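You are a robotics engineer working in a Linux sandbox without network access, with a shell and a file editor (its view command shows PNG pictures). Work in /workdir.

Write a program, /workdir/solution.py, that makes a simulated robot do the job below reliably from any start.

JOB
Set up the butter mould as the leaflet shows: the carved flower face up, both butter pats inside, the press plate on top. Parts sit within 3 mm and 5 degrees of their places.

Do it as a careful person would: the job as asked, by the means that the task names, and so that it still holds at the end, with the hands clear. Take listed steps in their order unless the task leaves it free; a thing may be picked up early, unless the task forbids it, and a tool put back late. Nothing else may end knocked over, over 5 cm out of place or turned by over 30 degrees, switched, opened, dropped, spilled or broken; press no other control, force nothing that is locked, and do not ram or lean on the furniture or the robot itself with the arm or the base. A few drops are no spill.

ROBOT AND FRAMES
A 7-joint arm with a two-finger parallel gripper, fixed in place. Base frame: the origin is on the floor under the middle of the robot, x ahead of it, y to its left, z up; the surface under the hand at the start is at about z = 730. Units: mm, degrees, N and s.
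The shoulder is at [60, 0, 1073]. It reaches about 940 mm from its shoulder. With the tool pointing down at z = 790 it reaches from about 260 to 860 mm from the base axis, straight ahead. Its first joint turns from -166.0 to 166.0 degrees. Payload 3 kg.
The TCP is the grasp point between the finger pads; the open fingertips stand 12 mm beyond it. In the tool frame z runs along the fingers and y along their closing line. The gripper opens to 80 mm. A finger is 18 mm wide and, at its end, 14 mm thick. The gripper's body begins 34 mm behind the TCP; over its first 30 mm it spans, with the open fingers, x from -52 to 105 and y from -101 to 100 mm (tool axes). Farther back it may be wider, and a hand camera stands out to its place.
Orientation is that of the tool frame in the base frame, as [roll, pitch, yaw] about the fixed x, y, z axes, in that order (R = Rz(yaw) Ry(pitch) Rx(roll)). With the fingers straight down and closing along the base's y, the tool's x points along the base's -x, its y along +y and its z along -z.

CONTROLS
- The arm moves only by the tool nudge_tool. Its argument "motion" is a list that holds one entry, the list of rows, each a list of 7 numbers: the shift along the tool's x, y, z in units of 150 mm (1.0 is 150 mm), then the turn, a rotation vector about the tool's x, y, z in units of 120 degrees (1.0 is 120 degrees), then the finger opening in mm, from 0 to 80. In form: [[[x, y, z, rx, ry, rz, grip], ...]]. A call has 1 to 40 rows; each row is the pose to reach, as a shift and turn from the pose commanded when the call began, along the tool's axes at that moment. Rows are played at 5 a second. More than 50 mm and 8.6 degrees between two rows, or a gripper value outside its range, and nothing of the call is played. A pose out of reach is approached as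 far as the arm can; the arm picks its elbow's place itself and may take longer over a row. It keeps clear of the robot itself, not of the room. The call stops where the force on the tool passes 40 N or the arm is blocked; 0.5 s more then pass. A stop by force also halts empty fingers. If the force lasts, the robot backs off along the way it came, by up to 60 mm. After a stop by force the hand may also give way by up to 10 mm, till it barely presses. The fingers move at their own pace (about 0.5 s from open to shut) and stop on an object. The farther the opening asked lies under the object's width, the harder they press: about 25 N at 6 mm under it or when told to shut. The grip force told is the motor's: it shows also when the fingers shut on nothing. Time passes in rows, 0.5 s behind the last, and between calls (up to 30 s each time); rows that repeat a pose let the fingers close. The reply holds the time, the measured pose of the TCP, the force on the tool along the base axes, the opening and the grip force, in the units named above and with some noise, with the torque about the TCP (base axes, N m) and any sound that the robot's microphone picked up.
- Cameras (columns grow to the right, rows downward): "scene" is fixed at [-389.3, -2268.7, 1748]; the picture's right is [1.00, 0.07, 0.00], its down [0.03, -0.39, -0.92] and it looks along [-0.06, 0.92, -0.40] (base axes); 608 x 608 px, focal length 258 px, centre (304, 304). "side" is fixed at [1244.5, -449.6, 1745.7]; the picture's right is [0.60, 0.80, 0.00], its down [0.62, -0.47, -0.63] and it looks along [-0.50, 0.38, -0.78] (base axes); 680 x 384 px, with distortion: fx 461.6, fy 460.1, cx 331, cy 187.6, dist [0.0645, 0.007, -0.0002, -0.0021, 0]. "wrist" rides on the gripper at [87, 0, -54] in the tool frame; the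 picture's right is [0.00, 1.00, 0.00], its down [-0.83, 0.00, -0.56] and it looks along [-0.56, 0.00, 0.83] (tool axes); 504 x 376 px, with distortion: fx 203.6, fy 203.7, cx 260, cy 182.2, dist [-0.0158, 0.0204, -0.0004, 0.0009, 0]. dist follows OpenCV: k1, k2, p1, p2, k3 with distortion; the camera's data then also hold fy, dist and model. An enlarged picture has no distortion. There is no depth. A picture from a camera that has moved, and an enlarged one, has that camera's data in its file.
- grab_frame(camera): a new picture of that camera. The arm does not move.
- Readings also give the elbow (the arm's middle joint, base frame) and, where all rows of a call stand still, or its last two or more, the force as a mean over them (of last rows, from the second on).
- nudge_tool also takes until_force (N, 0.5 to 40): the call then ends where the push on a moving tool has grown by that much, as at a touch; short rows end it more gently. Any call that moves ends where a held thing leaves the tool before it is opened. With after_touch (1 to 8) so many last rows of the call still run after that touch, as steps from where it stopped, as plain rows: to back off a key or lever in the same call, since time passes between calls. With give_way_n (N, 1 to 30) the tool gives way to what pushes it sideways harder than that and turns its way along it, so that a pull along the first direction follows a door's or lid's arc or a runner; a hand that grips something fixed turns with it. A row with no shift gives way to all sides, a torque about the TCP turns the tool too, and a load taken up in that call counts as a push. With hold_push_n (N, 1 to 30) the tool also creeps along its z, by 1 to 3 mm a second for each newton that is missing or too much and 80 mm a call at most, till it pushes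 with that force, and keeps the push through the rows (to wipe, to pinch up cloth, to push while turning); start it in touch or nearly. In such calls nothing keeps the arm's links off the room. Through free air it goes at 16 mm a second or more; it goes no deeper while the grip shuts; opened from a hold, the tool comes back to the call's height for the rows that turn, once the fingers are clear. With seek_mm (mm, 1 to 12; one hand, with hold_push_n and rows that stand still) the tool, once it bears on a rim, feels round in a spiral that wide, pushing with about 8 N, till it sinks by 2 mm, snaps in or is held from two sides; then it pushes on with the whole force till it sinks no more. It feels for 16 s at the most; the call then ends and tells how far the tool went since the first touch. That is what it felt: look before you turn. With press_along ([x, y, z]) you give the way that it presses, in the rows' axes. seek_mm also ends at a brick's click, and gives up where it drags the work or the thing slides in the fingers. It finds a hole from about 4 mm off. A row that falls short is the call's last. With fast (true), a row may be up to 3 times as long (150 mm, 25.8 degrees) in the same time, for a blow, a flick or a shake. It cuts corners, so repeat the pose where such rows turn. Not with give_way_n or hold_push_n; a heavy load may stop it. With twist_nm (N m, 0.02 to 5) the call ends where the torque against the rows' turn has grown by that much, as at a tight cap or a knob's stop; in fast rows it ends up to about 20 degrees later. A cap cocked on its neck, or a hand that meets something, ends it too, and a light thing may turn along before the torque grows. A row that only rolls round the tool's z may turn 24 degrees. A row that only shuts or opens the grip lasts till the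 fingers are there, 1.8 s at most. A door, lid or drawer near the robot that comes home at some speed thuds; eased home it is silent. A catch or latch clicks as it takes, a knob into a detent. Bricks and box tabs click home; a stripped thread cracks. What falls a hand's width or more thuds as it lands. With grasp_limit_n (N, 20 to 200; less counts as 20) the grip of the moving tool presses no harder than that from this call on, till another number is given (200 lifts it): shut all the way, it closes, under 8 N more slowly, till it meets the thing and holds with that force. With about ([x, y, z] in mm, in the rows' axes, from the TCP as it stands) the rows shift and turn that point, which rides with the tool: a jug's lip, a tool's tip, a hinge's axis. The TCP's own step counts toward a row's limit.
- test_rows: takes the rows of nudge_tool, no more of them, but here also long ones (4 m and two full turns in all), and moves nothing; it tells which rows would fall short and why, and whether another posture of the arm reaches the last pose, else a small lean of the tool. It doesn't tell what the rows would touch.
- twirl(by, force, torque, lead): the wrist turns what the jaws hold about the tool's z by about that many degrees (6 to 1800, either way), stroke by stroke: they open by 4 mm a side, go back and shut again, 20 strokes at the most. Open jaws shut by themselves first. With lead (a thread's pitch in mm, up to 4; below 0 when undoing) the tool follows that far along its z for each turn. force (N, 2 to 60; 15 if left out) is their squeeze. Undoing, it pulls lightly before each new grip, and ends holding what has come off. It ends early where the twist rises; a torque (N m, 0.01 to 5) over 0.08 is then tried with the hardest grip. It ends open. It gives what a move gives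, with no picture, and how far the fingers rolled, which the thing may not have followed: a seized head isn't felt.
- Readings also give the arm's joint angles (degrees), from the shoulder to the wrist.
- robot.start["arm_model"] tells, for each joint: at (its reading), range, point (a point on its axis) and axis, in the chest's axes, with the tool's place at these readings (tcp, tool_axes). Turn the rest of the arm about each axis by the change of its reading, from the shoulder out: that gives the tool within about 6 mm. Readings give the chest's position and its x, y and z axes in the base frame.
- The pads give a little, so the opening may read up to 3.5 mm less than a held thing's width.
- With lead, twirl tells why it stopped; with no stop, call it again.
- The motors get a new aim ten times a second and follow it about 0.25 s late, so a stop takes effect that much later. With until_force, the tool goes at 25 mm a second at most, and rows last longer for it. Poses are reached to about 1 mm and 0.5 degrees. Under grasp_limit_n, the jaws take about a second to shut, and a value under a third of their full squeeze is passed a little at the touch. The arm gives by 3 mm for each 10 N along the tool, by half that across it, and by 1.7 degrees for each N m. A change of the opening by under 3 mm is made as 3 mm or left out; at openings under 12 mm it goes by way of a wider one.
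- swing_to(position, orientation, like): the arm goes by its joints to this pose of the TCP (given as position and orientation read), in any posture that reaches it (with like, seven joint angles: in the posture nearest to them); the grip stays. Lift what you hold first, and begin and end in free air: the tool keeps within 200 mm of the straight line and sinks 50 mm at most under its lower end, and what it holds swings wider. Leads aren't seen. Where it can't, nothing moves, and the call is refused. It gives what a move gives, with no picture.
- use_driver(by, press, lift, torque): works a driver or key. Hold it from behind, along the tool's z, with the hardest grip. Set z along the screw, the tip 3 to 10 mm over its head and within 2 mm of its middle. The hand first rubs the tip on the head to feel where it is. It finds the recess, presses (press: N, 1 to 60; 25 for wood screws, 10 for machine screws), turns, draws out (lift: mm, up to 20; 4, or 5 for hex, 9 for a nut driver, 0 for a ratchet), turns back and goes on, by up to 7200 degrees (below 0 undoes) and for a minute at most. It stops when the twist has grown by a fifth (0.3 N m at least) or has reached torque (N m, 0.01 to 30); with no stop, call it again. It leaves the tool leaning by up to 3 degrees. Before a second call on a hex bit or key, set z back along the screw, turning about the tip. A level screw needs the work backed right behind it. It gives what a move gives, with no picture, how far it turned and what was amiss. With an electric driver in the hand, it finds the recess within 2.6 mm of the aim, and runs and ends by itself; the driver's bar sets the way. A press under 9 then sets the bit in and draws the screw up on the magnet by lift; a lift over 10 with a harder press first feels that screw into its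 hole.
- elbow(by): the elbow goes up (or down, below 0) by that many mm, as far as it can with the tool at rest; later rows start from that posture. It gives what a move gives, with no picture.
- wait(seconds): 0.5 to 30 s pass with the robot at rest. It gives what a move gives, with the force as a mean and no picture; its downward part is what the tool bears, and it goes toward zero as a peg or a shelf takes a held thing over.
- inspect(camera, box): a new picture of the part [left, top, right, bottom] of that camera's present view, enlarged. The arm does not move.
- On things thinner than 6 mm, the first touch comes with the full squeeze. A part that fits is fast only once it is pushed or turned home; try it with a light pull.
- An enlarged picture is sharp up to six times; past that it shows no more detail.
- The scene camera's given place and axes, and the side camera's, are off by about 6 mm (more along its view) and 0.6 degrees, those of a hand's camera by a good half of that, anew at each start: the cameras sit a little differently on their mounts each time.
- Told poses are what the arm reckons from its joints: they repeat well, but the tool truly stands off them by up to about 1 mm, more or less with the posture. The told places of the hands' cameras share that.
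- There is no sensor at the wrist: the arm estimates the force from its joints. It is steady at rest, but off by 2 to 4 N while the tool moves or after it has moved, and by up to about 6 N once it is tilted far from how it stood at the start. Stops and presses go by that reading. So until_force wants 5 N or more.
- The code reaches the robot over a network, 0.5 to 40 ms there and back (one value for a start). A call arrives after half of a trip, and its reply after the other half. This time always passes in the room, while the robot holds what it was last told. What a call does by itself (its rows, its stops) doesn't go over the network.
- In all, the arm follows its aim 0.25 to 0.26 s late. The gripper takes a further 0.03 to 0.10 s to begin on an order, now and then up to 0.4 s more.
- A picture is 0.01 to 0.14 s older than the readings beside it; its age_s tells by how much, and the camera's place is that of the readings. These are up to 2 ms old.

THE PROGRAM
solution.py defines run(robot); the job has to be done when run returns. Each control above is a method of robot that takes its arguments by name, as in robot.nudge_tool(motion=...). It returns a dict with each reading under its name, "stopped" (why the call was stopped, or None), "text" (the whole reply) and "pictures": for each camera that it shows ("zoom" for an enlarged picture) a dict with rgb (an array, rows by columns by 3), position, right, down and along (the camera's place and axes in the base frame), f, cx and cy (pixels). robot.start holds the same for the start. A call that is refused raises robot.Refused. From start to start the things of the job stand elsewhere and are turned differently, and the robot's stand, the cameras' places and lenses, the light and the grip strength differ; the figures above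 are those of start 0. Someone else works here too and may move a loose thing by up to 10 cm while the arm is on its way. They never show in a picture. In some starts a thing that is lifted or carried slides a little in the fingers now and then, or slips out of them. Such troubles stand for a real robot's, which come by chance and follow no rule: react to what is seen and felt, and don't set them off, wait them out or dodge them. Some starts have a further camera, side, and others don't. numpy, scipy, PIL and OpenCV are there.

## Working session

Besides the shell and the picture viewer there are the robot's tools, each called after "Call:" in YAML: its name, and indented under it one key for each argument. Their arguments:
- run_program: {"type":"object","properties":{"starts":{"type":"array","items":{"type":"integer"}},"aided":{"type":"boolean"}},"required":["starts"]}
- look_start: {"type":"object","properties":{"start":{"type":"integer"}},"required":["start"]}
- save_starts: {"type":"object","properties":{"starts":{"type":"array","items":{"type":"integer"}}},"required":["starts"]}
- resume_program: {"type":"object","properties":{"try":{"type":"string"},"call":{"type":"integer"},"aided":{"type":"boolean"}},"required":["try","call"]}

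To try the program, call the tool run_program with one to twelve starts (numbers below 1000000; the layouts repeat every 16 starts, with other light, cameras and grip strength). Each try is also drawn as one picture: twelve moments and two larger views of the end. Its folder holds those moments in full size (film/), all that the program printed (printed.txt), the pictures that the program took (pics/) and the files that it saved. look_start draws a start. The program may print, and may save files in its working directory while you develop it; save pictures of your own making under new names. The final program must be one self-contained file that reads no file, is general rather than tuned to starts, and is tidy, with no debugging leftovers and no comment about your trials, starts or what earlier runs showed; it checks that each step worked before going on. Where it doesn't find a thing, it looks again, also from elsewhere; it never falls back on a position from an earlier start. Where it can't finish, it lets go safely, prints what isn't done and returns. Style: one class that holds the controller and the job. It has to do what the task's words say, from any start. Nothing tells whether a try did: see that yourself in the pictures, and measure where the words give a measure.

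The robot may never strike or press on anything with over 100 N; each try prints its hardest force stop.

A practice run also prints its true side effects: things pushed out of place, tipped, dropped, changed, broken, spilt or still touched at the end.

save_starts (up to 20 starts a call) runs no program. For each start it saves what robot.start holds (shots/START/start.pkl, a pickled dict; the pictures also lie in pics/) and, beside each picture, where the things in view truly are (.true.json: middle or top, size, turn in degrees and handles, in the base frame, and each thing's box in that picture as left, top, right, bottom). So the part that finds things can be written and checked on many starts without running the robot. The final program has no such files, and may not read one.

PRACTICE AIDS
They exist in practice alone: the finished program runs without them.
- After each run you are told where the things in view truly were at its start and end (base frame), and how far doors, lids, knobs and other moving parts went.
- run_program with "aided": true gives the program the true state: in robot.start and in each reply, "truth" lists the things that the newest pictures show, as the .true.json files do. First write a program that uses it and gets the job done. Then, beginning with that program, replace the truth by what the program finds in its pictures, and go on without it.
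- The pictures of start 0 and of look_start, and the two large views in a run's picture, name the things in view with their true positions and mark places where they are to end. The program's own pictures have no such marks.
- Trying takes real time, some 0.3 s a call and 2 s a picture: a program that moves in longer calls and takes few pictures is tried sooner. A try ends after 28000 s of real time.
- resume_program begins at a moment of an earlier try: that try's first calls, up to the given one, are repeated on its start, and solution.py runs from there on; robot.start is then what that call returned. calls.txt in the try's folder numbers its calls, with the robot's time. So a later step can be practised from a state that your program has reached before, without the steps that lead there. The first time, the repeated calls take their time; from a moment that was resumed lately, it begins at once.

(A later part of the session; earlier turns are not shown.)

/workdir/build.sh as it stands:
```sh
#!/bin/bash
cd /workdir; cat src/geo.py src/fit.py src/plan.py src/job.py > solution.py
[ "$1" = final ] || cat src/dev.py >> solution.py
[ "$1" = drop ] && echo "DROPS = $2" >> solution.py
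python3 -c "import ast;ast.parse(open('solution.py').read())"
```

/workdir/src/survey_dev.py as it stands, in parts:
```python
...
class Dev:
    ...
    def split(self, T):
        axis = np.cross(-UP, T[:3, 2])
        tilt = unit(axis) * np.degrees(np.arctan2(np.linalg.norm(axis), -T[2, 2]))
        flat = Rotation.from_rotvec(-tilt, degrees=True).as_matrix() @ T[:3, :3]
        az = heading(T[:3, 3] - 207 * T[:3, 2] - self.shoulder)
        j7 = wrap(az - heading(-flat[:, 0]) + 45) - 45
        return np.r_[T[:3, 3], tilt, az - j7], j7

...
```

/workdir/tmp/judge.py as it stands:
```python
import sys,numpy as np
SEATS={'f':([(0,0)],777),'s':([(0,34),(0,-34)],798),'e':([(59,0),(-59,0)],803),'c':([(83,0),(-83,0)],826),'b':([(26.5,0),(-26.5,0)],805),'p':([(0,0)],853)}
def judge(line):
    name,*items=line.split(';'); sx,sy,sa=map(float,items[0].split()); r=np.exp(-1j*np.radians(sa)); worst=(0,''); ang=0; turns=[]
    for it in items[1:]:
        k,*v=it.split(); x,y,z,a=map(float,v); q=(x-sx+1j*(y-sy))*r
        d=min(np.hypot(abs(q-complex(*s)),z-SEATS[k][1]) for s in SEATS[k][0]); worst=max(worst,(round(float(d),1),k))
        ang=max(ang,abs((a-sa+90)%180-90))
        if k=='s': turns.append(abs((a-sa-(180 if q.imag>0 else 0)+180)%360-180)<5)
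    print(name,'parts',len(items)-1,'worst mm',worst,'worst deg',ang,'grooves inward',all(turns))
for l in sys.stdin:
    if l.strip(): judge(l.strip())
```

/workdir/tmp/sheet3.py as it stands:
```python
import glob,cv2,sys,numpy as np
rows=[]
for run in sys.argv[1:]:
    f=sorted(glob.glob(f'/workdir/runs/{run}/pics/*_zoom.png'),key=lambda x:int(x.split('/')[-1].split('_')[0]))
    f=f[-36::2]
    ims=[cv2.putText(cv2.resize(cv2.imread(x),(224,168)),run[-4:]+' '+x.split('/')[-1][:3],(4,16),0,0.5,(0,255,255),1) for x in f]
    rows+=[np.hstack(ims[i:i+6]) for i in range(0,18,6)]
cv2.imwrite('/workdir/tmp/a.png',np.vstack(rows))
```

Call:
run_program:
  starts: [8008,8009,8010,8011,8012,8013,8014,8015]

```text
start 8008: the program ran to its end; ended at 865 s after 499 calls; force stops 0; side effects: none; picture: runs/055_start8008/film.png
truly, at the start (base frame, mm): carved flower plate middle [647.0, 470.0, 747.0], turned -45.0 degrees; grooved side board middle [277.0, 765.0, 780.0], turned -45.0 degrees; dark end board middle [160.0, 738.0, 775.0], turned -45.0 degrees; red clamp middle [608.0, 311.0, 766.0], turned -45.0 degrees; butter pat middle [443.0, 311.0, 751.0], turned 175.0 degrees; grooved side board middle [316.0, 805.0, 780.0], turned -45.0 degrees; dark end board middle [200.0, 698.0, 775.0], turned -45.0 degrees; red clamp middle [662.0, 249.0, 761.0], turned 96.0 degrees; butter pat middle [590.0, 407.0, 761.0], turned -45.0 degrees; knobbed press plate middle [780.0, 407.0, 767.0], turned -74.0 degrees; butter mould sole middle [431.0, 559.0, 758.0], turned -45.0 degrees; breakfast tray middle [520.0, 237.0, 580.0], turned -45.0 degrees; blue work board middle [438.0, 566.0, 743.0], turned -45.0 degrees
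truly, at the end (base frame, mm): carved flower plate middle [431.0, 559.0, 777.0], turned -45.0 degrees; grooved side board middle [406.0, 535.0, 798.0], turned -45.0 degrees; dark end board middle [388.0, 601.0, 803.0], turned -45.0 degrees; red clamp middle [489.0, 501.0, 826.0], turned -45.0 degrees; butter pat middle [449.0, 539.0, 805.0], turned 135.0 degrees; grooved side board middle [455.0, 583.0, 798.0], turned 135.0 degrees; dark end board middle [472.0, 517.0, 803.0], turned -45.0 degrees; red clamp middle [371.0, 618.0, 826.0], turned 135.0 degrees; knobbed press plate middle [430.0, 559.0, 853.0], turned -45.0 degrees; butter mould sole middle [431.0, 559.0, 758.0], turned -45.0 degrees; blue work board middle [438.0, 566.0, 743.0], turned -45.0 degrees; butter mould leaflet middle [645.0, 734.0, 863.0], turned -43.0 degrees
Setback: the butter pat is no longer where it was.
Setback: the butter pat does not sit in its place.
The butter mould is set up.

start 8009: the program ran to its end; ended at 821 s after 473 calls; force stops 0; side effects: none; picture: runs/055_start8009/film.png
truly, at the start (base frame, mm): carved flower plate middle [755.0, -185.0, 747.0], turned 91.0 degrees; grooved side board middle [687.0, 295.0, 780.0], turned -90.0 degrees; dark end board middle [585.0, 358.0, 775.0], turned -90.0 degrees; red clamp middle [485.0, -112.0, 756.0], turned -5.0 degrees; butter pat middle [573.0, -136.0, 761.0], turned 94.0 degrees; grooved side board middle [743.0, 295.0, 780.0], turned -90.0 degrees; dark end board middle [585.0, 302.0, 775.0], turned -90.0 degrees; red clamp middle [600.0, -310.0, 766.0], turned -90.0 degrees; butter pat middle [655.0, -180.0, 761.0], turned -90.0 degrees; knobbed press plate middle [780.0,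 -338.0, 767.0], turned 150.0 degrees; butter mould sole middle [650.0, 40.0, 758.0], turned -90.0 degrees; blue work board middle [660.0, 40.0, 743.0], turned -90.0 degrees
truly, at the end (base frame, mm): carved flower plate middle [650.0, 40.0, 777.0], turned -90.0 degrees; grooved side board middle [684.0, 41.0, 798.0], turned 90.0 degrees; dark end board middle [649.0, 100.0, 803.0], turned -90.0 degrees; red clamp middle [649.0, 124.0, 826.0], turned 90.0 degrees; butter pat middle [650.0, 14.0, 805.0], turned 90.0 degrees; grooved side board middle [615.0, 40.0, 798.0], turned -90.0 degrees; dark end board middle [649.0, -19.0, 803.0], turned -90.0 degrees; red clamp middle [650.0, -42.0, 826.0], turned -90.0 degrees; butter pat middle [650.0, 67.0, 805.0], turned -90.0 degrees; knobbed press plate middle [650.0, 39.0, 853.0], turned -90.0 degrees; butter mould sole middle [650.0, 40.0, 758.0], turned -90.0 degrees; blue work board middle [660.0, 40.0, 743.0], turned -90.0 degrees; butter mould leaflet middle [926.0, 24.0, 863.0], turned -91.0 degrees
Setback: the flower plate is no longer where it was.
The butter mould is set up.

start 8010: the program ran to its end; ended at 914 s after 524 calls; force stops 0; side effects: none; picture: runs/055_start8010/film.png
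truly, at the start (base frame, mm): carved flower plate middle [787.0, -18.0, 747.0], turned 88.0 degrees; grooved side board middle [687.0, 345.0, 780.0], turned -90.0 degrees; dark end board middle [585.0, 408.0, 775.0], turned -90.0 degrees; red clamp middle [597.0, -184.0, 766.0], turned 94.0 degrees; butter pat middle [524.0, -58.0, 761.0], turned 82.0 degrees; grooved side board middle [743.0, 345.0, 780.0], turned -90.0 degrees; dark end board middle [585.0, 352.0, 775.0], turned -90.0 degrees; red clamp middle [612.0, -300.0, 761.0], turned -171.0 degrees; butter pat middle [722.0, -161.0, 761.0], turned -1.0 degrees; knobbed press plate middle [732.0, -282.0, 767.0], turned 169.0 degrees
truly, at the end (base frame, mm): carved flower plate middle [650.0, 90.0, 777.0], turned 90.0 degrees; grooved side board middle [684.0, 90.0, 798.0], turned 90.0 degrees; dark end board middle [649.0, 149.0, 803.0], turned -90.0 degrees; red clamp middle [649.0, 173.0, 826.0], turned 90.0 degrees; butter pat middle [650.0, 64.0, 805.0], turned 90.0 degrees; grooved side board middle [615.0, 90.0, 798.0], turned -90.0 degrees; dark end board middle [649.0, 30.0, 803.0], turned -90.0 degrees; red clamp middle [650.0, 7.0, 826.0], turned -90.0 degrees; butter pat middle [651.0, 116.0, 805.0], turned 91.0 degrees; knobbed press plate middle [649.0, 89.0, 853.0], turned -90.0 degrees; butter mould sole middle [650.0, 90.0, 758.0], turned -90.0 degrees; blue work board middle [660.0, 90.0, 743.0], turned -90.0 degrees; butter mould leaflet middle [933.0, 91.0, 863.0], turned -90.0 degrees
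Setback: the press plate slipped out of the fingers.
Setback: the press plate slipped out of the fingers.
The butter mould is set up.

start 8011: the program ran to its end; ended at 897 s after 517 calls; force stops 2, the hardest at 40 N; side effects: none; picture: runs/055_start8011/film.png
truly, at the start (base frame, mm): carved flower plate middle [669.0, 515.0, 747.0], turned -55.0 degrees; grooved side board middle [312.0, 730.0, 780.0], turned -45.0 degrees; dark end board middle [196.0, 702.0, 775.0], turned -45.0 degrees; red clamp middle [581.0, 239.0, 761.0], turned 145.0 degrees; butter pat middle [537.0, 307.0, 761.0], turned -157.0 degrees; grooved side board middle [352.0, 769.0, 780.0], turned -45.0 degrees; dark end board middle [235.0, 663.0, 775.0], turned -45.0 degrees; red clamp middle [703.0, 213.0, 761.0], turned 172.0 degrees; butter pat middle [590.0, 375.0, 761.0], turned 121.0 degrees; knobbed press plate middle [781.0, 291.0, 766.0], turned -70.0 degrees; butter mould sole middle [466.0, 523.0, 758.0], turned -45.0 degrees; blue work board middle [474.0, 531.0, 743.0], turned -45.0 degrees
truly, at the end (base frame, mm): carved flower plate middle [466.0, 524.0, 777.0], turned -45.0 degrees; grooved side board middle [441.0, 500.0, 798.0], turned -45.0 degrees; dark end board middle [423.0, 565.0, 803.0], turned -45.0 degrees; red clamp middle [524.0, 466.0, 826.0], turned 135.0 degrees; butter pat middle [485.0, 505.0, 805.0], turned 135.0 degrees; grooved side board middle [490.0, 548.0, 798.0], turned 135.0 degrees; dark end board middle [507.0, 482.0, 803.0], turned -45.0 degrees; red clamp middle [406.0, 582.0, 826.0], turned 135.0 degrees; butter pat middle [446.0, 543.0, 805.0], turned 135.0 degrees; knobbed press plate middle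 [466.0, 523.0, 853.0], turned -45.0 degrees; butter mould sole middle [466.0, 523.0, 758.0], turned -45.0 degrees; blue work board middle [473.0, 531.0, 743.0], turned -45.0 degrees; butter mould leaflet middle [682.0, 711.0, 863.0], turned -45.0 degrees
Setback: the arm was stopped: stopped in row 3: the force on the tool passed its limit at 40 N (the readings are from after the stop); the commanded pose is now the measured one.
Setback: the hand met something on its way to the butter pat.
Setback: the arm was stopped: stopped in row 2: the force on the tool passed its limit at 40 N (the readings are from after the stop); the commanded pose is now the measured one.
The butter mould is set up.

start 8012: the program ran to its end; ended at 823 s after 479 calls; force stops 0; side effects: none; picture: runs/055_start8012/film.png
truly, at the start (base frame, mm): carved flower plate middle [735.0, -109.0, 747.0], turned -104.0 degrees; grooved side board middle [687.0, 345.0, 780.0], turned -90.0 degrees; dark end board middle [585.0, 408.0, 775.0], turned -90.0 degrees; red clamp middle [477.0, -129.0, 756.0], turned 148.0 degrees; butter pat middle [570.0, -130.0, 761.0], turned -90.0 degrees; grooved side board middle [743.0, 345.0, 780.0], turned -90.0 degrees; dark end board middle [585.0, 352.0, 775.0], turned -90.0 degrees; red clamp middle [552.0, -290.0, 756.0], turned -106.0 degrees; butter pat middle [655.0, -130.0, 761.0], turned -90.0 degrees; knobbed press plate middle [789.0, -282.0, 767.0], turned -115.0 degrees
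truly, at the end (base frame, mm): carved flower plate middle [650.0, 91.0, 777.0], turned -90.0 degrees; grooved side board middle [683.0, 91.0, 798.0], turned 90.0 degrees; dark end board middle [649.0, 150.0, 803.0], turned -90.0 degrees; red clamp middle [650.0, 174.0, 826.0], turned 90.0 degrees; butter pat middle [649.0, 118.0, 805.0], turned -90.0 degrees; grooved side board middle [615.0, 91.0, 798.0], turned -90.0 degrees; dark end board middle [649.0, 32.0, 803.0], turned -90.0 degrees; red clamp middle [649.0, 9.0, 826.0], turned -90.0 degrees; butter pat middle [651.0, 65.0, 805.0], turned -90.0 degrees; knobbed press plate middle [649.0, 91.0, 853.0], turned -90.0 degrees; butter mould sole middle [650.0, 90.0, 758.0], turned -90.0 degrees; blue work board middle [660.0, 90.0, 743.0], turned -90.0 degrees; butter mould leaflet middle [938.0, 61.0, 863.0], turned -89.0 degrees
Setback: the hand met something on its way to the butter pat.
The butter mould is set up.

start 8013: the program ran to its end; ended at 765 s after 442 calls; force stops 0; side effects: none; picture: runs/055_start8013/film.png
truly, at the start (base frame, mm): carved flower plate middle [667.0, -92.0, 747.0], turned 160.0 degrees; grooved side board middle [687.0, 345.0, 780.0], turned -90.0 degrees; dark end board middle [585.0, 408.0, 775.0], turned -90.0 degrees; red clamp middle [508.0, -104.0, 756.0], turned 178.0 degrees; butter pat middle [570.0, -130.0, 761.0], turned -90.0 degrees; grooved side board middle [743.0, 345.0, 780.0], turned -90.0 degrees; dark end board middle [585.0, 352.0, 775.0], turned -90.0 degrees; red clamp middle [609.0, -284.0, 761.0], turned -113.0 degrees; butter pat middle [665.0, -206.0, 761.0], turned -167.0 degrees; knobbed press plate middle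 [813.0, -289.0, 765.0], turned 167.0 degrees; butter mould sole middle [650.0, 90.0, 758.0], turned -90.0 degrees; blue work board middle [660.0, 90.0, 743.0], turned -90.0 degrees
truly, at the end (base frame, mm): carved flower plate middle [652.0, 91.0, 777.0], turned -90.0 degrees; grooved side board middle [686.0, 90.0, 798.0], turned 89.0 degrees; dark end board middle [652.0, 151.0, 803.0], turned -91.0 degrees; red clamp middle [653.0, 174.0, 826.0], turned -91.0 degrees; butter pat middle [651.0, 65.0, 805.0], turned -91.0 degrees; grooved side board middle [618.0, 91.0, 798.0], turned -91.0 degrees; dark end board middle [651.0, 31.0, 803.0], turned -91.0 degrees; red clamp middle [651.0, 9.0, 826.0], turned -91.0 degrees; butter pat middle [652.0, 118.0, 805.0], turned -91.0 degrees; knobbed press plate middle [652.0, 89.0, 853.0], turned -91.0 degrees; butter mould sole middle [652.0, 90.0, 758.0], turned -91.0 degrees; blue work board middle [660.0, 90.0, 743.0], turned -90.0 degrees; butter mould leaflet middle [936.0, 76.0, 863.0], turned -90.0 degrees
The butter mould is set up.

start 8014: the program ran to its end; ended at 897 s after 529 calls; force stops 0; side effects: none; picture: runs/055_start8014/film.png
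truly, at the start (base frame, mm): carved flower plate middle [511.0, 657.0, 747.0], turned 138.0 degrees; grooved side board middle [242.0, 801.0, 780.0], turned -45.0 degrees; dark end board middle [125.0, 773.0, 775.0], turned -45.0 degrees; red clamp middle [573.0, 347.0, 766.0], turned -45.0 degrees; butter pat middle [466.0, 352.0, 761.0], turned 144.0 degrees; grooved side board middle [281.0, 840.0, 780.0], turned -45.0 degrees; dark end board middle [164.0, 733.0, 775.0], turned -45.0 degrees; red clamp middle [608.0, 311.0, 766.0], turned -45.0 degrees; butter pat middle [535.0, 465.0, 761.0], turned -70.0 degrees; knobbed press plate middle [764.0, 432.0, 767.0], turned -159.0 degrees; butter mould sole middle [396.0, 594.0, 758.0], turned -45.0 degrees; blue work board middle [403.0, 601.0, 743.0], turned -45.0 degrees
truly, at the end (base frame, mm): carved flower plate middle [395.0, 594.0, 777.0], turned 135.0 degrees; grooved side board middle [420.0, 618.0, 798.0], turned 135.0 degrees; dark end board middle [438.0, 551.0, 803.0], turned -44.0 degrees; red clamp middle [454.0, 535.0, 826.0], turned -44.0 degrees; butter pat middle [414.0, 576.0, 805.0], turned 135.0 degrees; grooved side board middle [372.0, 569.0, 798.0], turned -45.0 degrees; dark end board middle [353.0, 635.0, 803.0], turned -44.0 degrees; red clamp middle [337.0, 652.0, 826.0], turned -45.0 degrees; butter pat middle [377.0, 614.0, 805.0], turned -45.0 degrees; knobbed press plate middle [398.0, 593.0, 853.0], turned -44.0 degrees; butter mould sole middle [396.0, 594.0, 758.0], turned -45.0 degrees; blue work board middle [403.0, 601.0, 743.0], turned -45.0 degrees; butter mould leaflet middle [604.0, 771.0, 863.0], turned -45.0 degrees
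Setback: the end board slipped out of the fingers.
Setback: the butter pat does not sit in its place.
Setback: the press plate does not sit in its place.
The butter mould is set up.

start 8015: the program ran to its end; ended at 801 s after 485 calls; force stops 0; side effects: none; picture: runs/055_start8015/film.png
truly, at the start (base frame, mm): carved flower plate middle [782.0, -38.0, 747.0], turned 107.0 degrees; grooved side board middle [687.0, 395.0, 780.0], turned -90.0 degrees; dark end board middle [585.0, 458.0, 775.0], turned -90.0 degrees; red clamp middle [493.0, -164.0, 756.0], turned 161.0 degrees; butter pat middle [542.0, -59.0, 761.0], turned 81.0 degrees; grooved side board middle [743.0, 395.0, 780.0], turned -90.0 degrees; dark end board middle [585.0, 402.0, 775.0], turned -90.0 degrees; red clamp middle [624.0, -233.0, 766.0], turned -99.0 degrees; butter pat middle [655.0, -80.0, 761.0], turned -90.0 degrees; knobbed press plate middle [750.0, -224.0, 767.0], turned 55.0 degrees; butter mould sole middle [650.0, 140.0, 758.0], turned -90.0 degrees; blue work board middle [660.0, 140.0, 743.0], turned -90.0 degrees
truly, at the end (base frame, mm): carved flower plate middle [650.0, 140.0, 777.0], turned 91.0 degrees; grooved side board middle [684.0, 141.0, 798.0], turned 90.0 degrees; dark end board middle [650.0, 200.0, 803.0], turned -90.0 degrees; red clamp middle [649.0, 224.0, 826.0], turned 90.0 degrees; butter pat middle [650.0, 168.0, 805.0], turned 90.0 degrees; grooved side board middle [615.0, 141.0, 798.0], turned -90.0 degrees; dark end board middle [650.0, 82.0, 803.0], turned -90.0 degrees; red clamp middle [650.0, 59.0, 826.0], turned -90.0 degrees; butter pat middle [649.0, 114.0, 805.0], turned -90.0 degrees;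 knobbed press plate middle [649.0, 140.0, 853.0], turned 90.0 degrees; butter mould sole middle [650.0, 140.0, 758.0], turned -90.0 degrees; blue work board middle [660.0, 140.0, 743.0], turned -90.0 degrees; butter mould leaflet middle [935.0, 120.0, 863.0], turned -90.0 degrees
Setback: the butter pat does not sit in its place.
The butter mould is set up.
```

```bash
cd /workdir && cmp solution.py runs/055_start8015/solution.py && echo same && python3 tmp/judge.py <<'EOF'
8008;431 559 -45;f 431 559 777 -45;s 406 535 798 -45;e 388 601 803 -45;c 489 501 826 -45;b 449 539 805 135;s 455 583 798 135;e 472 517 803 -45;c 371 618 826 135;p 430 559 853 -45
8009;650 40 -90;f 650 40 777 -90;s 684 41 798 90;e 649 100 803 -90;c 649 124 826 90;b 650 14 805 90;s 615 40 798 -90;e 649 -19 803 -90;c 650 -42 826 -90;b 650 67 805 -90;p 650 39 853 -90
8010;650 90 -90;f 650 90 777 90;s 684 90 798 90;e 649 149 803 -90;c 649 173 826 90;b 650 64 805 90;s 615 90 798 -90;e 649 30 803 -90;c 650 7 826 -90;b 651 116 805 91;p 649 89 853 -90
8011;466 523 -45;f 466 524 777 -45;s 441 500 798 -45;e 423 565 803 -45;c 524 466 826 135;b 485 505 805 135;s 490 548 798 135;e 507 482 803 -45;c 406 582 826 135;b 446 543 805 135;p 466 523 853 -45
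8012;650 90 -90;f 650 91 777 -90;s 683 91 798 90;e 649 150 803 -90;c 650 174 826 90;b 649 118 805 -90;s 615 91 798 -90;e 649 32 803 -90;c 649 9 826 -90;b 651 65 805 -90;p 649 91 853 -90
8013;652 90 -90.6;f 652 91 777 -90;s 686 90 798 89;e 652 151 803 -91;c 653 174 826 -91;b 651 65 805 -91;s 618 91 798 -91;e 651 31 803 -91;c 651 9 826 -91;b 652 118 805 -91;p 652 89 853 -91
8014;396 594 -45;f 395 594 777 135;s 420 618 798 135;e 438 551 803 -44;c 454 535 826 -44;b 414 576 805 135;s 372 569 798 -45;e 353 635 803 -44;c 337 652 826 -45;b 377 614 805 -45;p 398 593 853 -44
8015;650 140 -90;f 650 140 777 91;s 684 141 798 90;e 650 200 803 -90;c 649 224 826 90;b 650 168 805 90;s 615 141 798 -90;e 650 82 803 -90;c 650 59 826 -90;b 649 114 805 -90;p 649 140 853 90
EOF
cat runs/055_start8011/printed.txt; grep -n -v "nudge_tool$\|inspect$\|elbow$" runs/055_start8011/calls.txt | head -20; grep -n -v "nudge_tool$\|inspect$\|elbow$" runs/055_start8012/calls.txt | head; python3 tmp/sheet3.py 055_start8008
```

```text
same
8008 parts 9 worst mm (1.5, 'b') worst deg 0 grooves inward True
8009 parts 10 worst mm (1.4, 'e') worst deg 0 grooves inward True
8010 parts 10 worst mm (1.4, 'p') worst deg 1.0 grooves inward True
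8011 parts 10 worst mm (1.8, 'c') worst deg 0 grooves inward True
8012 parts 10 worst mm (2.2, 'c') worst deg 0 grooves inward True
8013 parts 10 worst mm (2.1, 'e') worst deg 0.5999999999999943 grooves inward True
8014 parts 10 worst mm (2.2, 'p') worst deg 1.0 grooves inward True
8015 parts 10 worst mm (2.0, 'c') worst deg 1.0 grooves inward True
Setback: the arm was stopped: stopped in row 3: the force on the tool passed its limit at 40 N (the readings are from after the stop); the commanded pose is now the measured one.
Setback: the hand met something on its way to the butter pat.
Setback: the arm was stopped: stopped in row 2: the force on the tool passed its limit at 40 N (the readings are from after the stop); the commanded pose is now the measured one.
The butter mould is set up.
```

View /workdir/tmp/a.png

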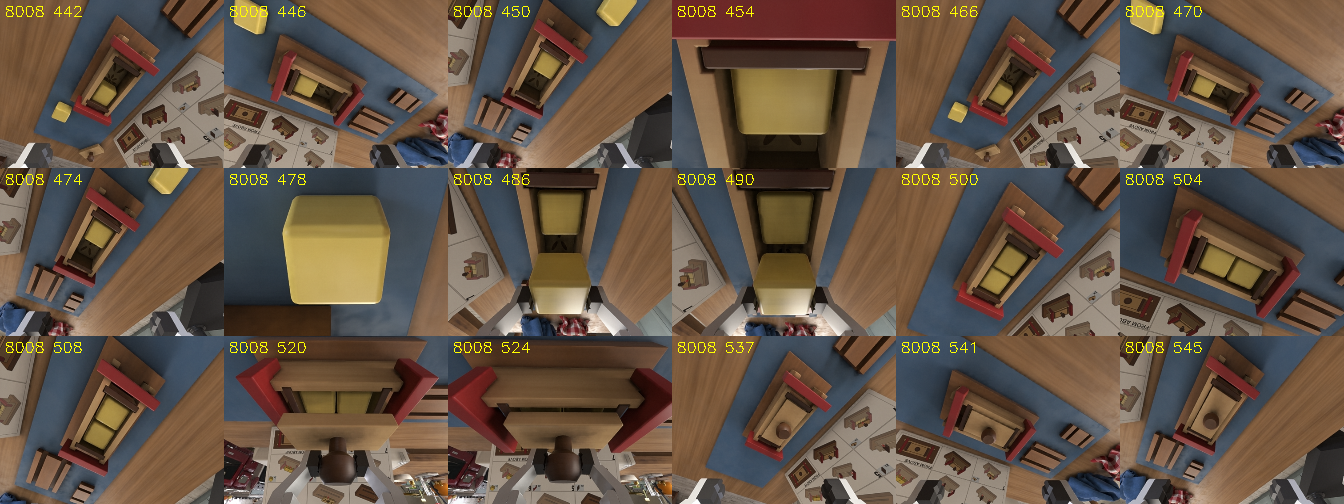

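View /workdir/runs/055_start8011/film.png

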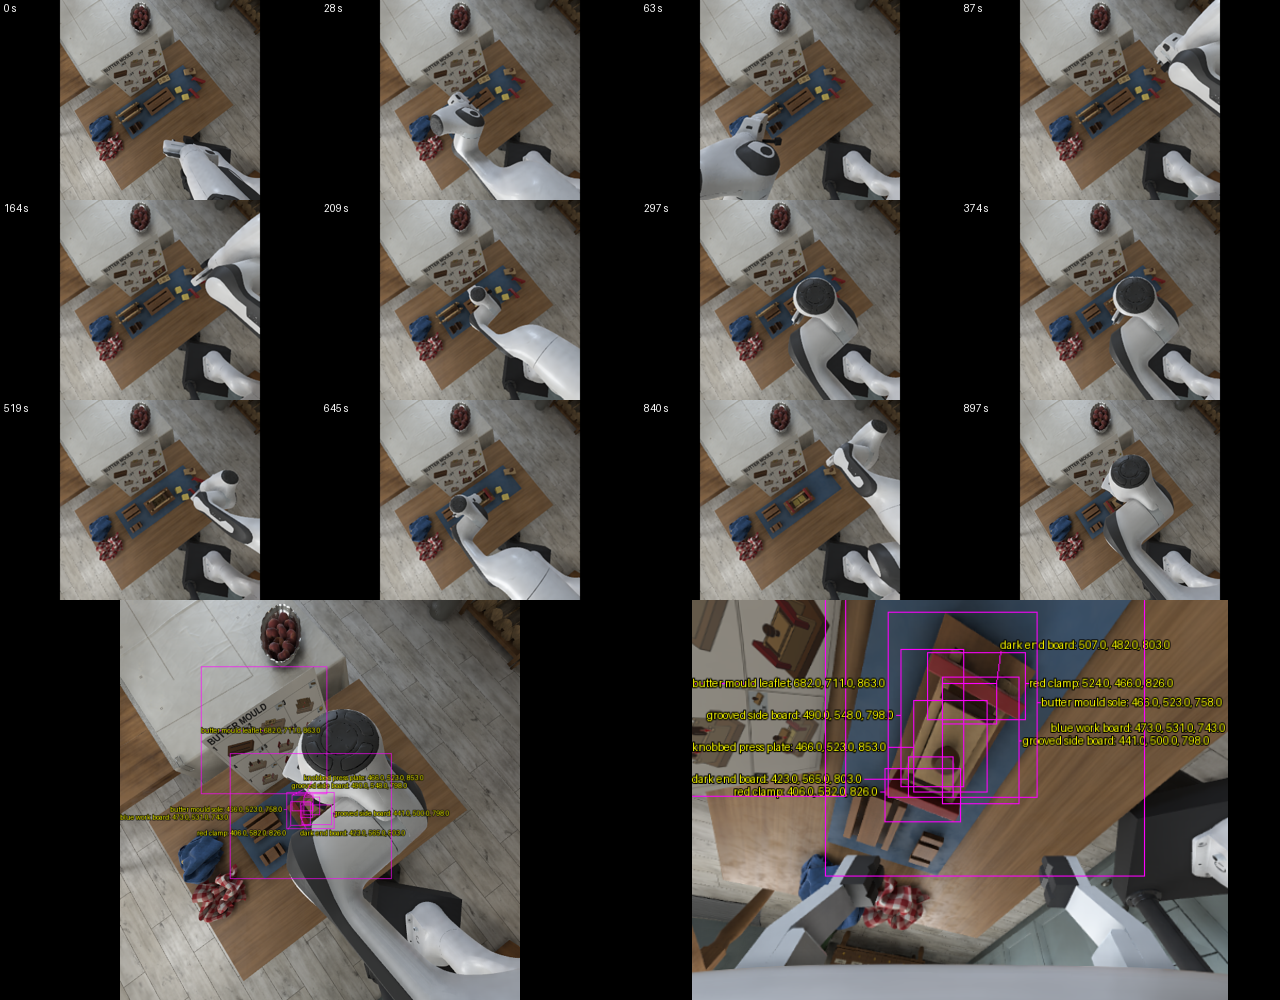

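```bash
cd /workdir && ls runs/055_start8011/film; python3 - <<'EOF'
import glob,cv2,numpy as np
run='055_start8011'
f=sorted(glob.glob(f'/workdir/runs/{run}/pics/*_zoom.png'),key=lambda x:int(x.split('/')[-1].split('_')[0]))
print(len(f))
for name,part in (('a',f[14:50]),('b',f[-62:-8])):
    ims=[cv2.putText(cv2.resize(cv2.imread(x),(160,120)),x.split('/')[-1][:3],(4,14),0,0.5,(0,255,255),1) for x in part]
    ims+=[ims[0]*0]*(-len(ims)%9)
    cv2.imwrite(f'/workdir/tmp/{name}.png',np.vstack([np.hstack(ims[i:i+9]) for i in range(0,len(ims),9)]))
EOF
```

```text
00_0s.png
01_28s.png
02_63s.png
03_87s.png
04_164s.png
05_209s.png
06_297s.png
07_374s.png
08_519s.png
09_645s.png
10_840s.png
11_897s.png
158
```

View /workdir/tmp/a.png

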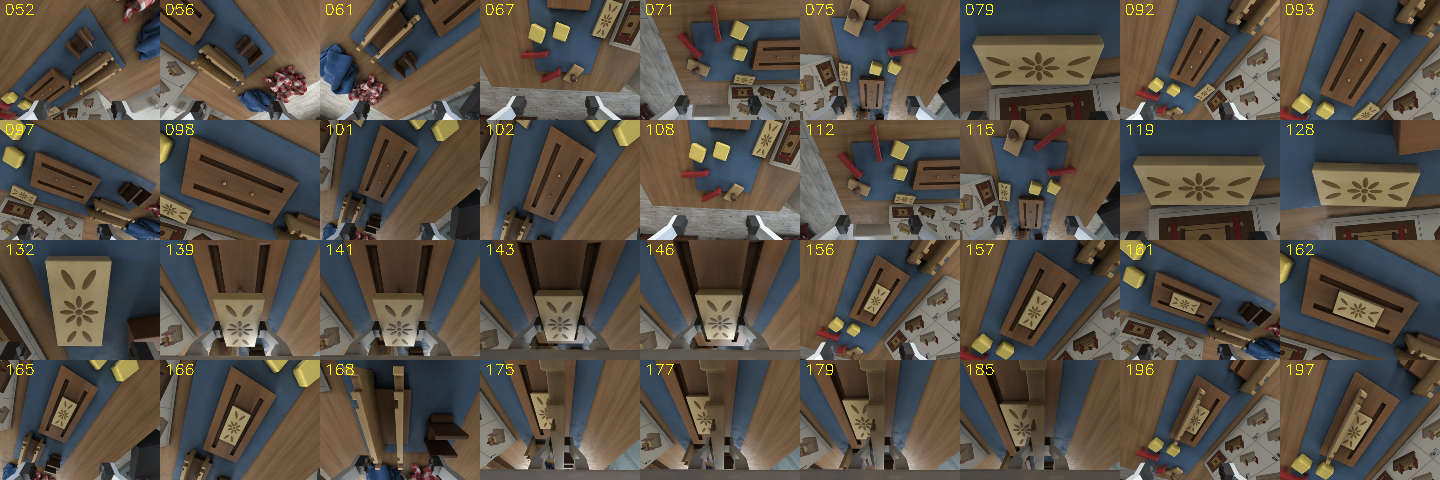

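View /workdir/tmp/b.png

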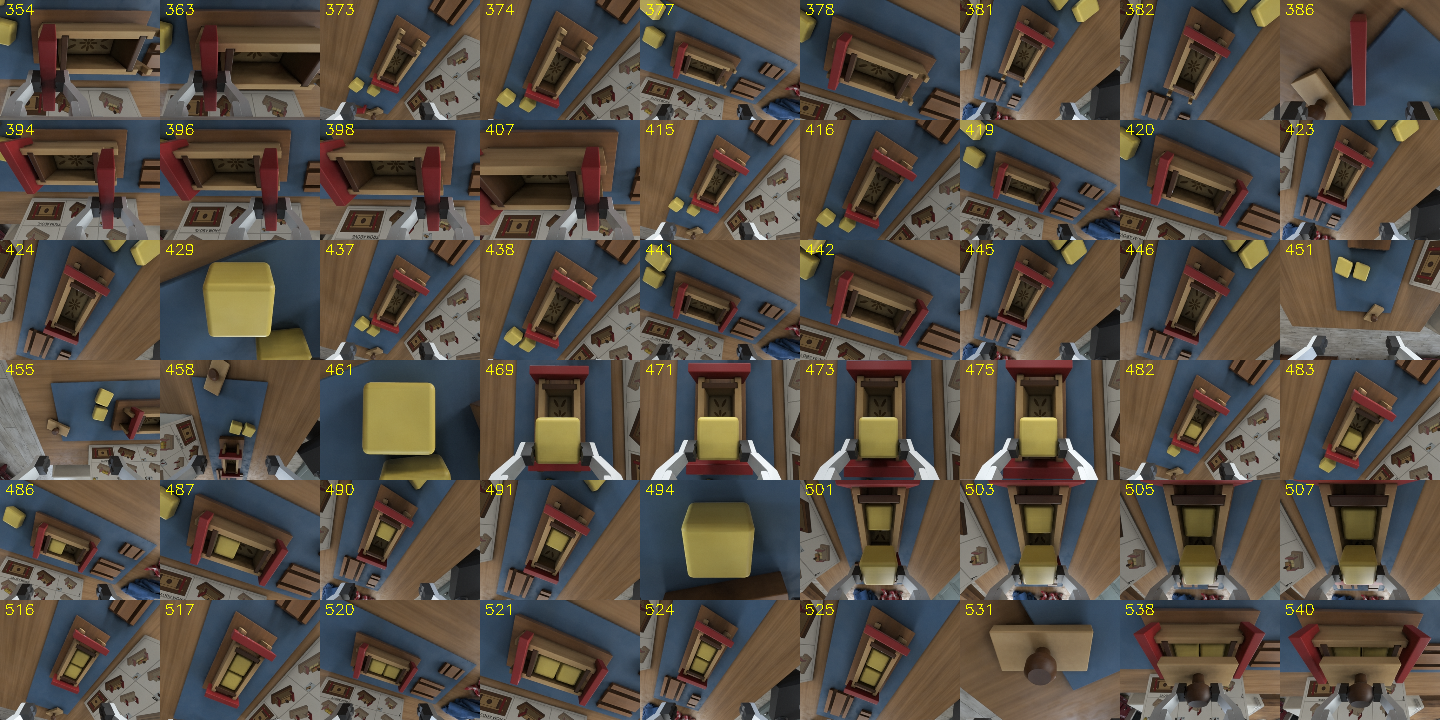

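```bash
cd /workdir && ./build.sh final && cmp solution.py old/solution_052.py && echo "src = final" && ./build.sh && wc -l solution.py
```

```text
src = final
2053 solution.py
```

Call:
run_program:
  starts: [8011,8012]

```text
start 8011: the program ran to its end; ended at 1032 s after 575 calls; force stops 0; side effects: none; picture: runs/056_start8011/film.png
truly, at the start (base frame, mm): carved flower plate middle [669.0, 515.0, 747.0], turned -55.0 degrees; grooved side board middle [312.0, 730.0, 780.0], turned -45.0 degrees; dark end board middle [196.0, 702.0, 775.0], turned -45.0 degrees; red clamp middle [581.0, 239.0, 761.0], turned 145.0 degrees; butter pat middle [537.0, 307.0, 761.0], turned -157.0 degrees; grooved side board middle [352.0, 769.0, 780.0], turned -45.0 degrees; dark end board middle [235.0, 663.0, 775.0], turned -45.0 degrees; red clamp middle [703.0, 213.0, 761.0], turned 172.0 degrees; butter pat middle [590.0, 375.0, 761.0], turned 121.0 degrees; knobbed press plate middle [781.0, 291.0, 766.0], turned -70.0 degrees; butter mould sole middle [466.0, 523.0, 758.0], turned -45.0 degrees; blue work board middle [474.0, 531.0, 743.0], turned -45.0 degrees
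truly, at the end (base frame, mm): carved flower plate middle [466.0, 524.0, 777.0], turned -45.0 degrees; grooved side board middle [442.0, 499.0, 798.0], turned -45.0 degrees; dark end board middle [424.0, 565.0, 803.0], turned -45.0 degrees; red clamp middle [524.0, 465.0, 826.0], turned 135.0 degrees; butter pat middle [484.0, 505.0, 805.0], turned 135.0 degrees; grooved side board middle [490.0, 548.0, 798.0], turned 135.0 degrees; dark end board middle [508.0, 481.0, 803.0], turned -45.0 degrees; red clamp middle [406.0, 583.0, 826.0], turned 135.0 degrees; butter pat middle [447.0, 542.0, 805.0], turned 135.0 degrees; knobbed press plate middle [466.0, 523.0, 853.0], turned -45.0 degrees; butter mould sole middle [466.0, 523.0, 758.0], turned -45.0 degrees; blue work board middle [474.0, 531.0, 743.0], turned -45.0 degrees; butter mould leaflet middle [682.0, 711.0, 863.0], turned -45.0 degrees
Setback: the flower plate slipped out of the fingers.
Setback: the butter pat does not sit in its place.
Setback: the butter pat slipped out of the fingers.
Setback: the butter pat slipped out of the fingers.
Setback: the press plate slipped out of the fingers.
The butter mould is set up.
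views 179 cpu 204

start 8012: the program ran to its end; ended at 767 s after 450 calls; force stops 0; side effects: none; picture: runs/056_start8012/film.png
truly, at the start (base frame, mm): carved flower plate middle [735.0, -109.0, 747.0], turned -104.0 degrees; grooved side board middle [687.0, 345.0, 780.0], turned -90.0 degrees; dark end board middle [585.0, 408.0, 775.0], turned -90.0 degrees; red clamp middle [477.0, -129.0, 756.0], turned 148.0 degrees; butter pat middle [570.0, -130.0, 761.0], turned -90.0 degrees; grooved side board middle [743.0, 345.0, 780.0], turned -90.0 degrees; dark end board middle [585.0, 352.0, 775.0], turned -90.0 degrees; red clamp middle [552.0, -290.0, 756.0], turned -106.0 degrees; butter pat middle [655.0, -130.0, 761.0], turned -90.0 degrees; knobbed press plate middle [789.0, -282.0, 767.0], turned -115.0 degrees
truly, at the end (base frame, mm): carved flower plate middle [650.0, 91.0, 777.0], turned -90.0 degrees; grooved side board middle [684.0, 91.0, 798.0], turned 90.0 degrees; dark end board middle [649.0, 150.0, 803.0], turned -90.0 degrees; red clamp middle [649.0, 174.0, 826.0], turned 90.0 degrees; butter pat middle [650.0, 65.0, 805.0], turned -90.0 degrees; grooved side board middle [615.0, 91.0, 798.0], turned -90.0 degrees; dark end board middle [649.0, 32.0, 803.0], turned -90.0 degrees; red clamp middle [649.0, 9.0, 826.0], turned -90.0 degrees; butter pat middle [650.0, 118.0, 805.0], turned -90.0 degrees; knobbed press plate middle [649.0, 92.0, 853.0], turned -90.0 degrees; butter mould sole middle [650.0, 90.0, 758.0], turned -90.0 degrees; blue work board middle [660.0, 90.0, 743.0], turned -90.0 degrees; butter mould leaflet middle [938.0, 61.0, 863.0], turned -89.0 degrees
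The butter mould is set up.
views 136 cpu 122
```

```bash
cd /workdir && cp old/solution_052.py solution.py; for r in runs/056_start8011 runs/056_start8012; do echo == $r; grep -v "fit#" $r/log.txt | grep -B9 -A7 "^! \(pick\|slide\|free_hand\)" | cut -c1-260; done
```

```text
== runs/056_start8011
== runs/056_start8012
```

```bash
cd /workdir && python3 - <<'EOF'
import glob
for run in ('055_start8011','055_start8012'):
    f=sorted(int(x.split('/')[-1].split('_')[0]) for x in glob.glob(f'/workdir/runs/{run}/pics/*_zoom.png'))
    L=[l.rstrip() for l in open(f'/workdir/runs/{run}/calls.txt')]
    k=0
    for l in L:
        if l.endswith('inspect'):
            l+=f' pic {f[k]}'; k+=1
        if run.endswith('11') and 384<=int(l.split()[0])<=402: print(l)
EOF
```

```text
384 680.3 s inspect pic 429
385 682.6 s nudge_tool
386 685.3 s nudge_tool
387 686.3 s nudge_tool
388 687.9 s nudge_tool
389 690.8 s nudge_tool
390 693.2 s nudge_tool
391 694.1 s nudge_tool
392 694.1 s inspect pic 437
393 694.2 s inspect pic 438
394 697.4 s nudge_tool
395 698.4 s nudge_tool
396 698.4 s inspect pic 441
397 698.4 s inspect pic 442
398 701.8 s nudge_tool
399 702.7 s nudge_tool
400 702.7 s inspect pic 445
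401 702.7 s inspect pic 446
402 707.9 s nudge_tool
```

```bash
cd /workdir && cat > solution.py <<'EOF'
def run(robot):
    keys = ("position", "contact_force", "finger_gap", "stopped")
    print("at touch", [robot.start.get(k) for k in keys])
    gap = min(robot.start["finger_gap"] + 8, 80)
    reply = robot.nudge_tool(motion=[[[0, 0, 0, 0, 0, 0, gap]] * 5])
    print("opened in place", [reply.get(k) for k in keys])
EOF
```

```text
(no output)
```

Call:
resume_program:
  try: "055_start8011"
  call: 386

```text
start 8011: the program ran to its end; ended at 686 s after 1 calls; force stops 2, the hardest at 40 N; side effects: none; picture: runs/057_start8011/film.png
truly, at the start (base frame, mm): carved flower plate middle [669.0, 515.0, 747.0], turned -55.0 degrees; grooved side board middle [312.0, 730.0, 780.0], turned -45.0 degrees; dark end board middle [196.0, 702.0, 775.0], turned -45.0 degrees; red clamp middle [581.0, 239.0, 761.0], turned 145.0 degrees; butter pat middle [537.0, 307.0, 761.0], turned -157.0 degrees; grooved side board middle [352.0, 769.0, 780.0], turned -45.0 degrees; dark end board middle [235.0, 663.0, 775.0], turned -45.0 degrees; red clamp middle [703.0, 213.0, 761.0], turned 172.0 degrees; butter pat middle [590.0, 375.0, 761.0], turned 121.0 degrees; knobbed press plate middle [781.0, 291.0, 766.0], turned -70.0 degrees; butter mould sole middle [466.0, 523.0, 758.0], turned -45.0 degrees; blue work board middle [474.0, 531.0, 743.0], turned -45.0 degrees
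truly, at the end (base frame, mm): carved flower plate middle [466.0, 524.0, 777.0], turned -45.0 degrees; grooved side board middle [442.0, 500.0, 798.0], turned -45.0 degrees; dark end board middle [423.0, 565.0, 803.0], turned -45.0 degrees; red clamp middle [525.0, 466.0, 826.0], turned 135.0 degrees; butter pat middle [539.0, 339.0, 761.0], turned -156.0 degrees; grooved side board middle [490.0, 548.0, 798.0], turned 135.0 degrees; dark end board middle [507.0, 482.0, 803.0], turned -45.0 degrees; red clamp middle [406.0, 582.0, 826.0], turned 135.0 degrees; butter pat middle [590.0, 375.0, 761.0], turned 121.0 degrees; knobbed press plate middle [781.0, 291.0, 766.0], turned -70.0 degrees; breakfast tray middle [555.0, 202.0, 580.0], turned -45.0 degrees; butter mould sole middle [466.0, 523.0, 758.0], turned -45.0 degrees; blue work board middle [473.0, 531.0, 743.0], turned -45.0 degrees; inner cover middle [522.0, 129.0, 447.0], turned -45.0 degrees; red feeder middle [721.0, 191.0, 466.0], turned -45.0 degrees; butter mould leaflet middle [682.0, 711.0, 863.0], turned -45.0 degrees
at touch [[538.3, 305.6, 792.7], [-0.5, 0.2, 0.3], 73.1, "stopped in row 11: the force on the tool changed by as much as was asked; the commanded pose now lies on the row's line, as far along as the tool got"]
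opened in place [[538.5, 305.7, 792.9], [-0.8, 0.0, 0.9], 80.1, 'stopped in row 2: the force on the tool passed its limit at 40 N (the readings are from after the stop); the commanded pose is now the measured one']
```

```bash
cd /workdir && cat > solution.py <<'EOF'
def run(robot):
    keys = ("position", "contact_force", "finger_gap", "stopped")
    print("at touch", [robot.start.get(k) for k in keys])
    gap = robot.start["finger_gap"]
    reply = robot.nudge_tool(motion=[[[0, 0, -k * 6 / 150, 0, 0, 0, gap] for k in (1, 2, 3, 4, 4)]])
    print("backed off", [reply.get(k) for k in keys])
    reply = robot.nudge_tool(motion=[[[0, 0, 0, 0, 0, 0, min(gap + 8, 80)]] * 5])
    print("opened", [reply.get(k) for k in keys])
EOF
```

```text
(no output)
```

Call:
resume_program:
  try: "055_start8011"
  call: 386

```text
start 8011: the program ran to its end; ended at 689 s after 2 calls; force stops 0; side effects: none; picture: runs/058_start8011/film.png
truly, at the start (base frame, mm): carved flower plate middle [669.0, 515.0, 747.0], turned -55.0 degrees; grooved side board middle [312.0, 730.0, 780.0], turned -45.0 degrees; dark end board middle [196.0, 702.0, 775.0], turned -45.0 degrees; red clamp middle [581.0, 239.0, 761.0], turned 145.0 degrees; butter pat middle [537.0, 307.0, 761.0], turned -157.0 degrees; grooved side board middle [352.0, 769.0, 780.0], turned -45.0 degrees; dark end board middle [235.0, 663.0, 775.0], turned -45.0 degrees; red clamp middle [703.0, 213.0, 761.0], turned 172.0 degrees; butter pat middle [590.0, 375.0, 761.0], turned 121.0 degrees; knobbed press plate middle [781.0, 291.0, 766.0], turned -70.0 degrees; butter mould sole middle [466.0, 523.0, 758.0], turned -45.0 degrees; blue work board middle [474.0, 531.0, 743.0], turned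 -45.0 degrees
truly, at the end (base frame, mm): carved flower plate middle [466.0, 524.0, 777.0], turned -45.0 degrees; grooved side board middle [442.0, 500.0, 798.0], turned -45.0 degrees; dark end board middle [423.0, 565.0, 803.0], turned -45.0 degrees; red clamp middle [525.0, 466.0, 826.0], turned 135.0 degrees; butter pat middle [539.0, 338.0, 761.0], turned -156.0 degrees; grooved side board middle [490.0, 548.0, 798.0], turned 135.0 degrees; dark end board middle [507.0, 482.0, 803.0], turned -45.0 degrees; red clamp middle [406.0, 582.0, 826.0], turned 135.0 degrees; butter pat middle [590.0, 375.0, 761.0], turned 121.0 degrees; knobbed press plate middle [781.0, 291.0, 766.0], turned -70.0 degrees; butter mould sole middle [466.0, 523.0, 758.0], turned -45.0 degrees; breakfast tray middle [555.0, 202.0, 580.0], turned -45.0 degrees; blue work board middle [473.0, 531.0, 743.0], turned -45.0 degrees; inner cover middle [522.0, 129.0, 447.0], turned -45.0 degrees; red feeder middle [721.0, 191.0, 466.0], turned -45.0 degrees; butter mould leaflet middle [682.0, 711.0, 863.0], turned -45.0 degrees
at touch [[538.3, 305.6, 792.7], [-0.5, 0.2, 0.3], 73.1, "stopped in row 11: the force on the tool changed by as much as was asked; the commanded pose now lies on the row's line, as far along as the tool got"]
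backed off [[538.6, 306.1, 815.2], [-0.3, 0.4, -0.1], 73.1, None]
opened [[538.7, 306.1, 815.1], [-0.3, 0.4, -0.1], 80.1, None]
```

```bash
cd /workdir && cp old/solution_052.py solution.py
```

```text
(no output)
```

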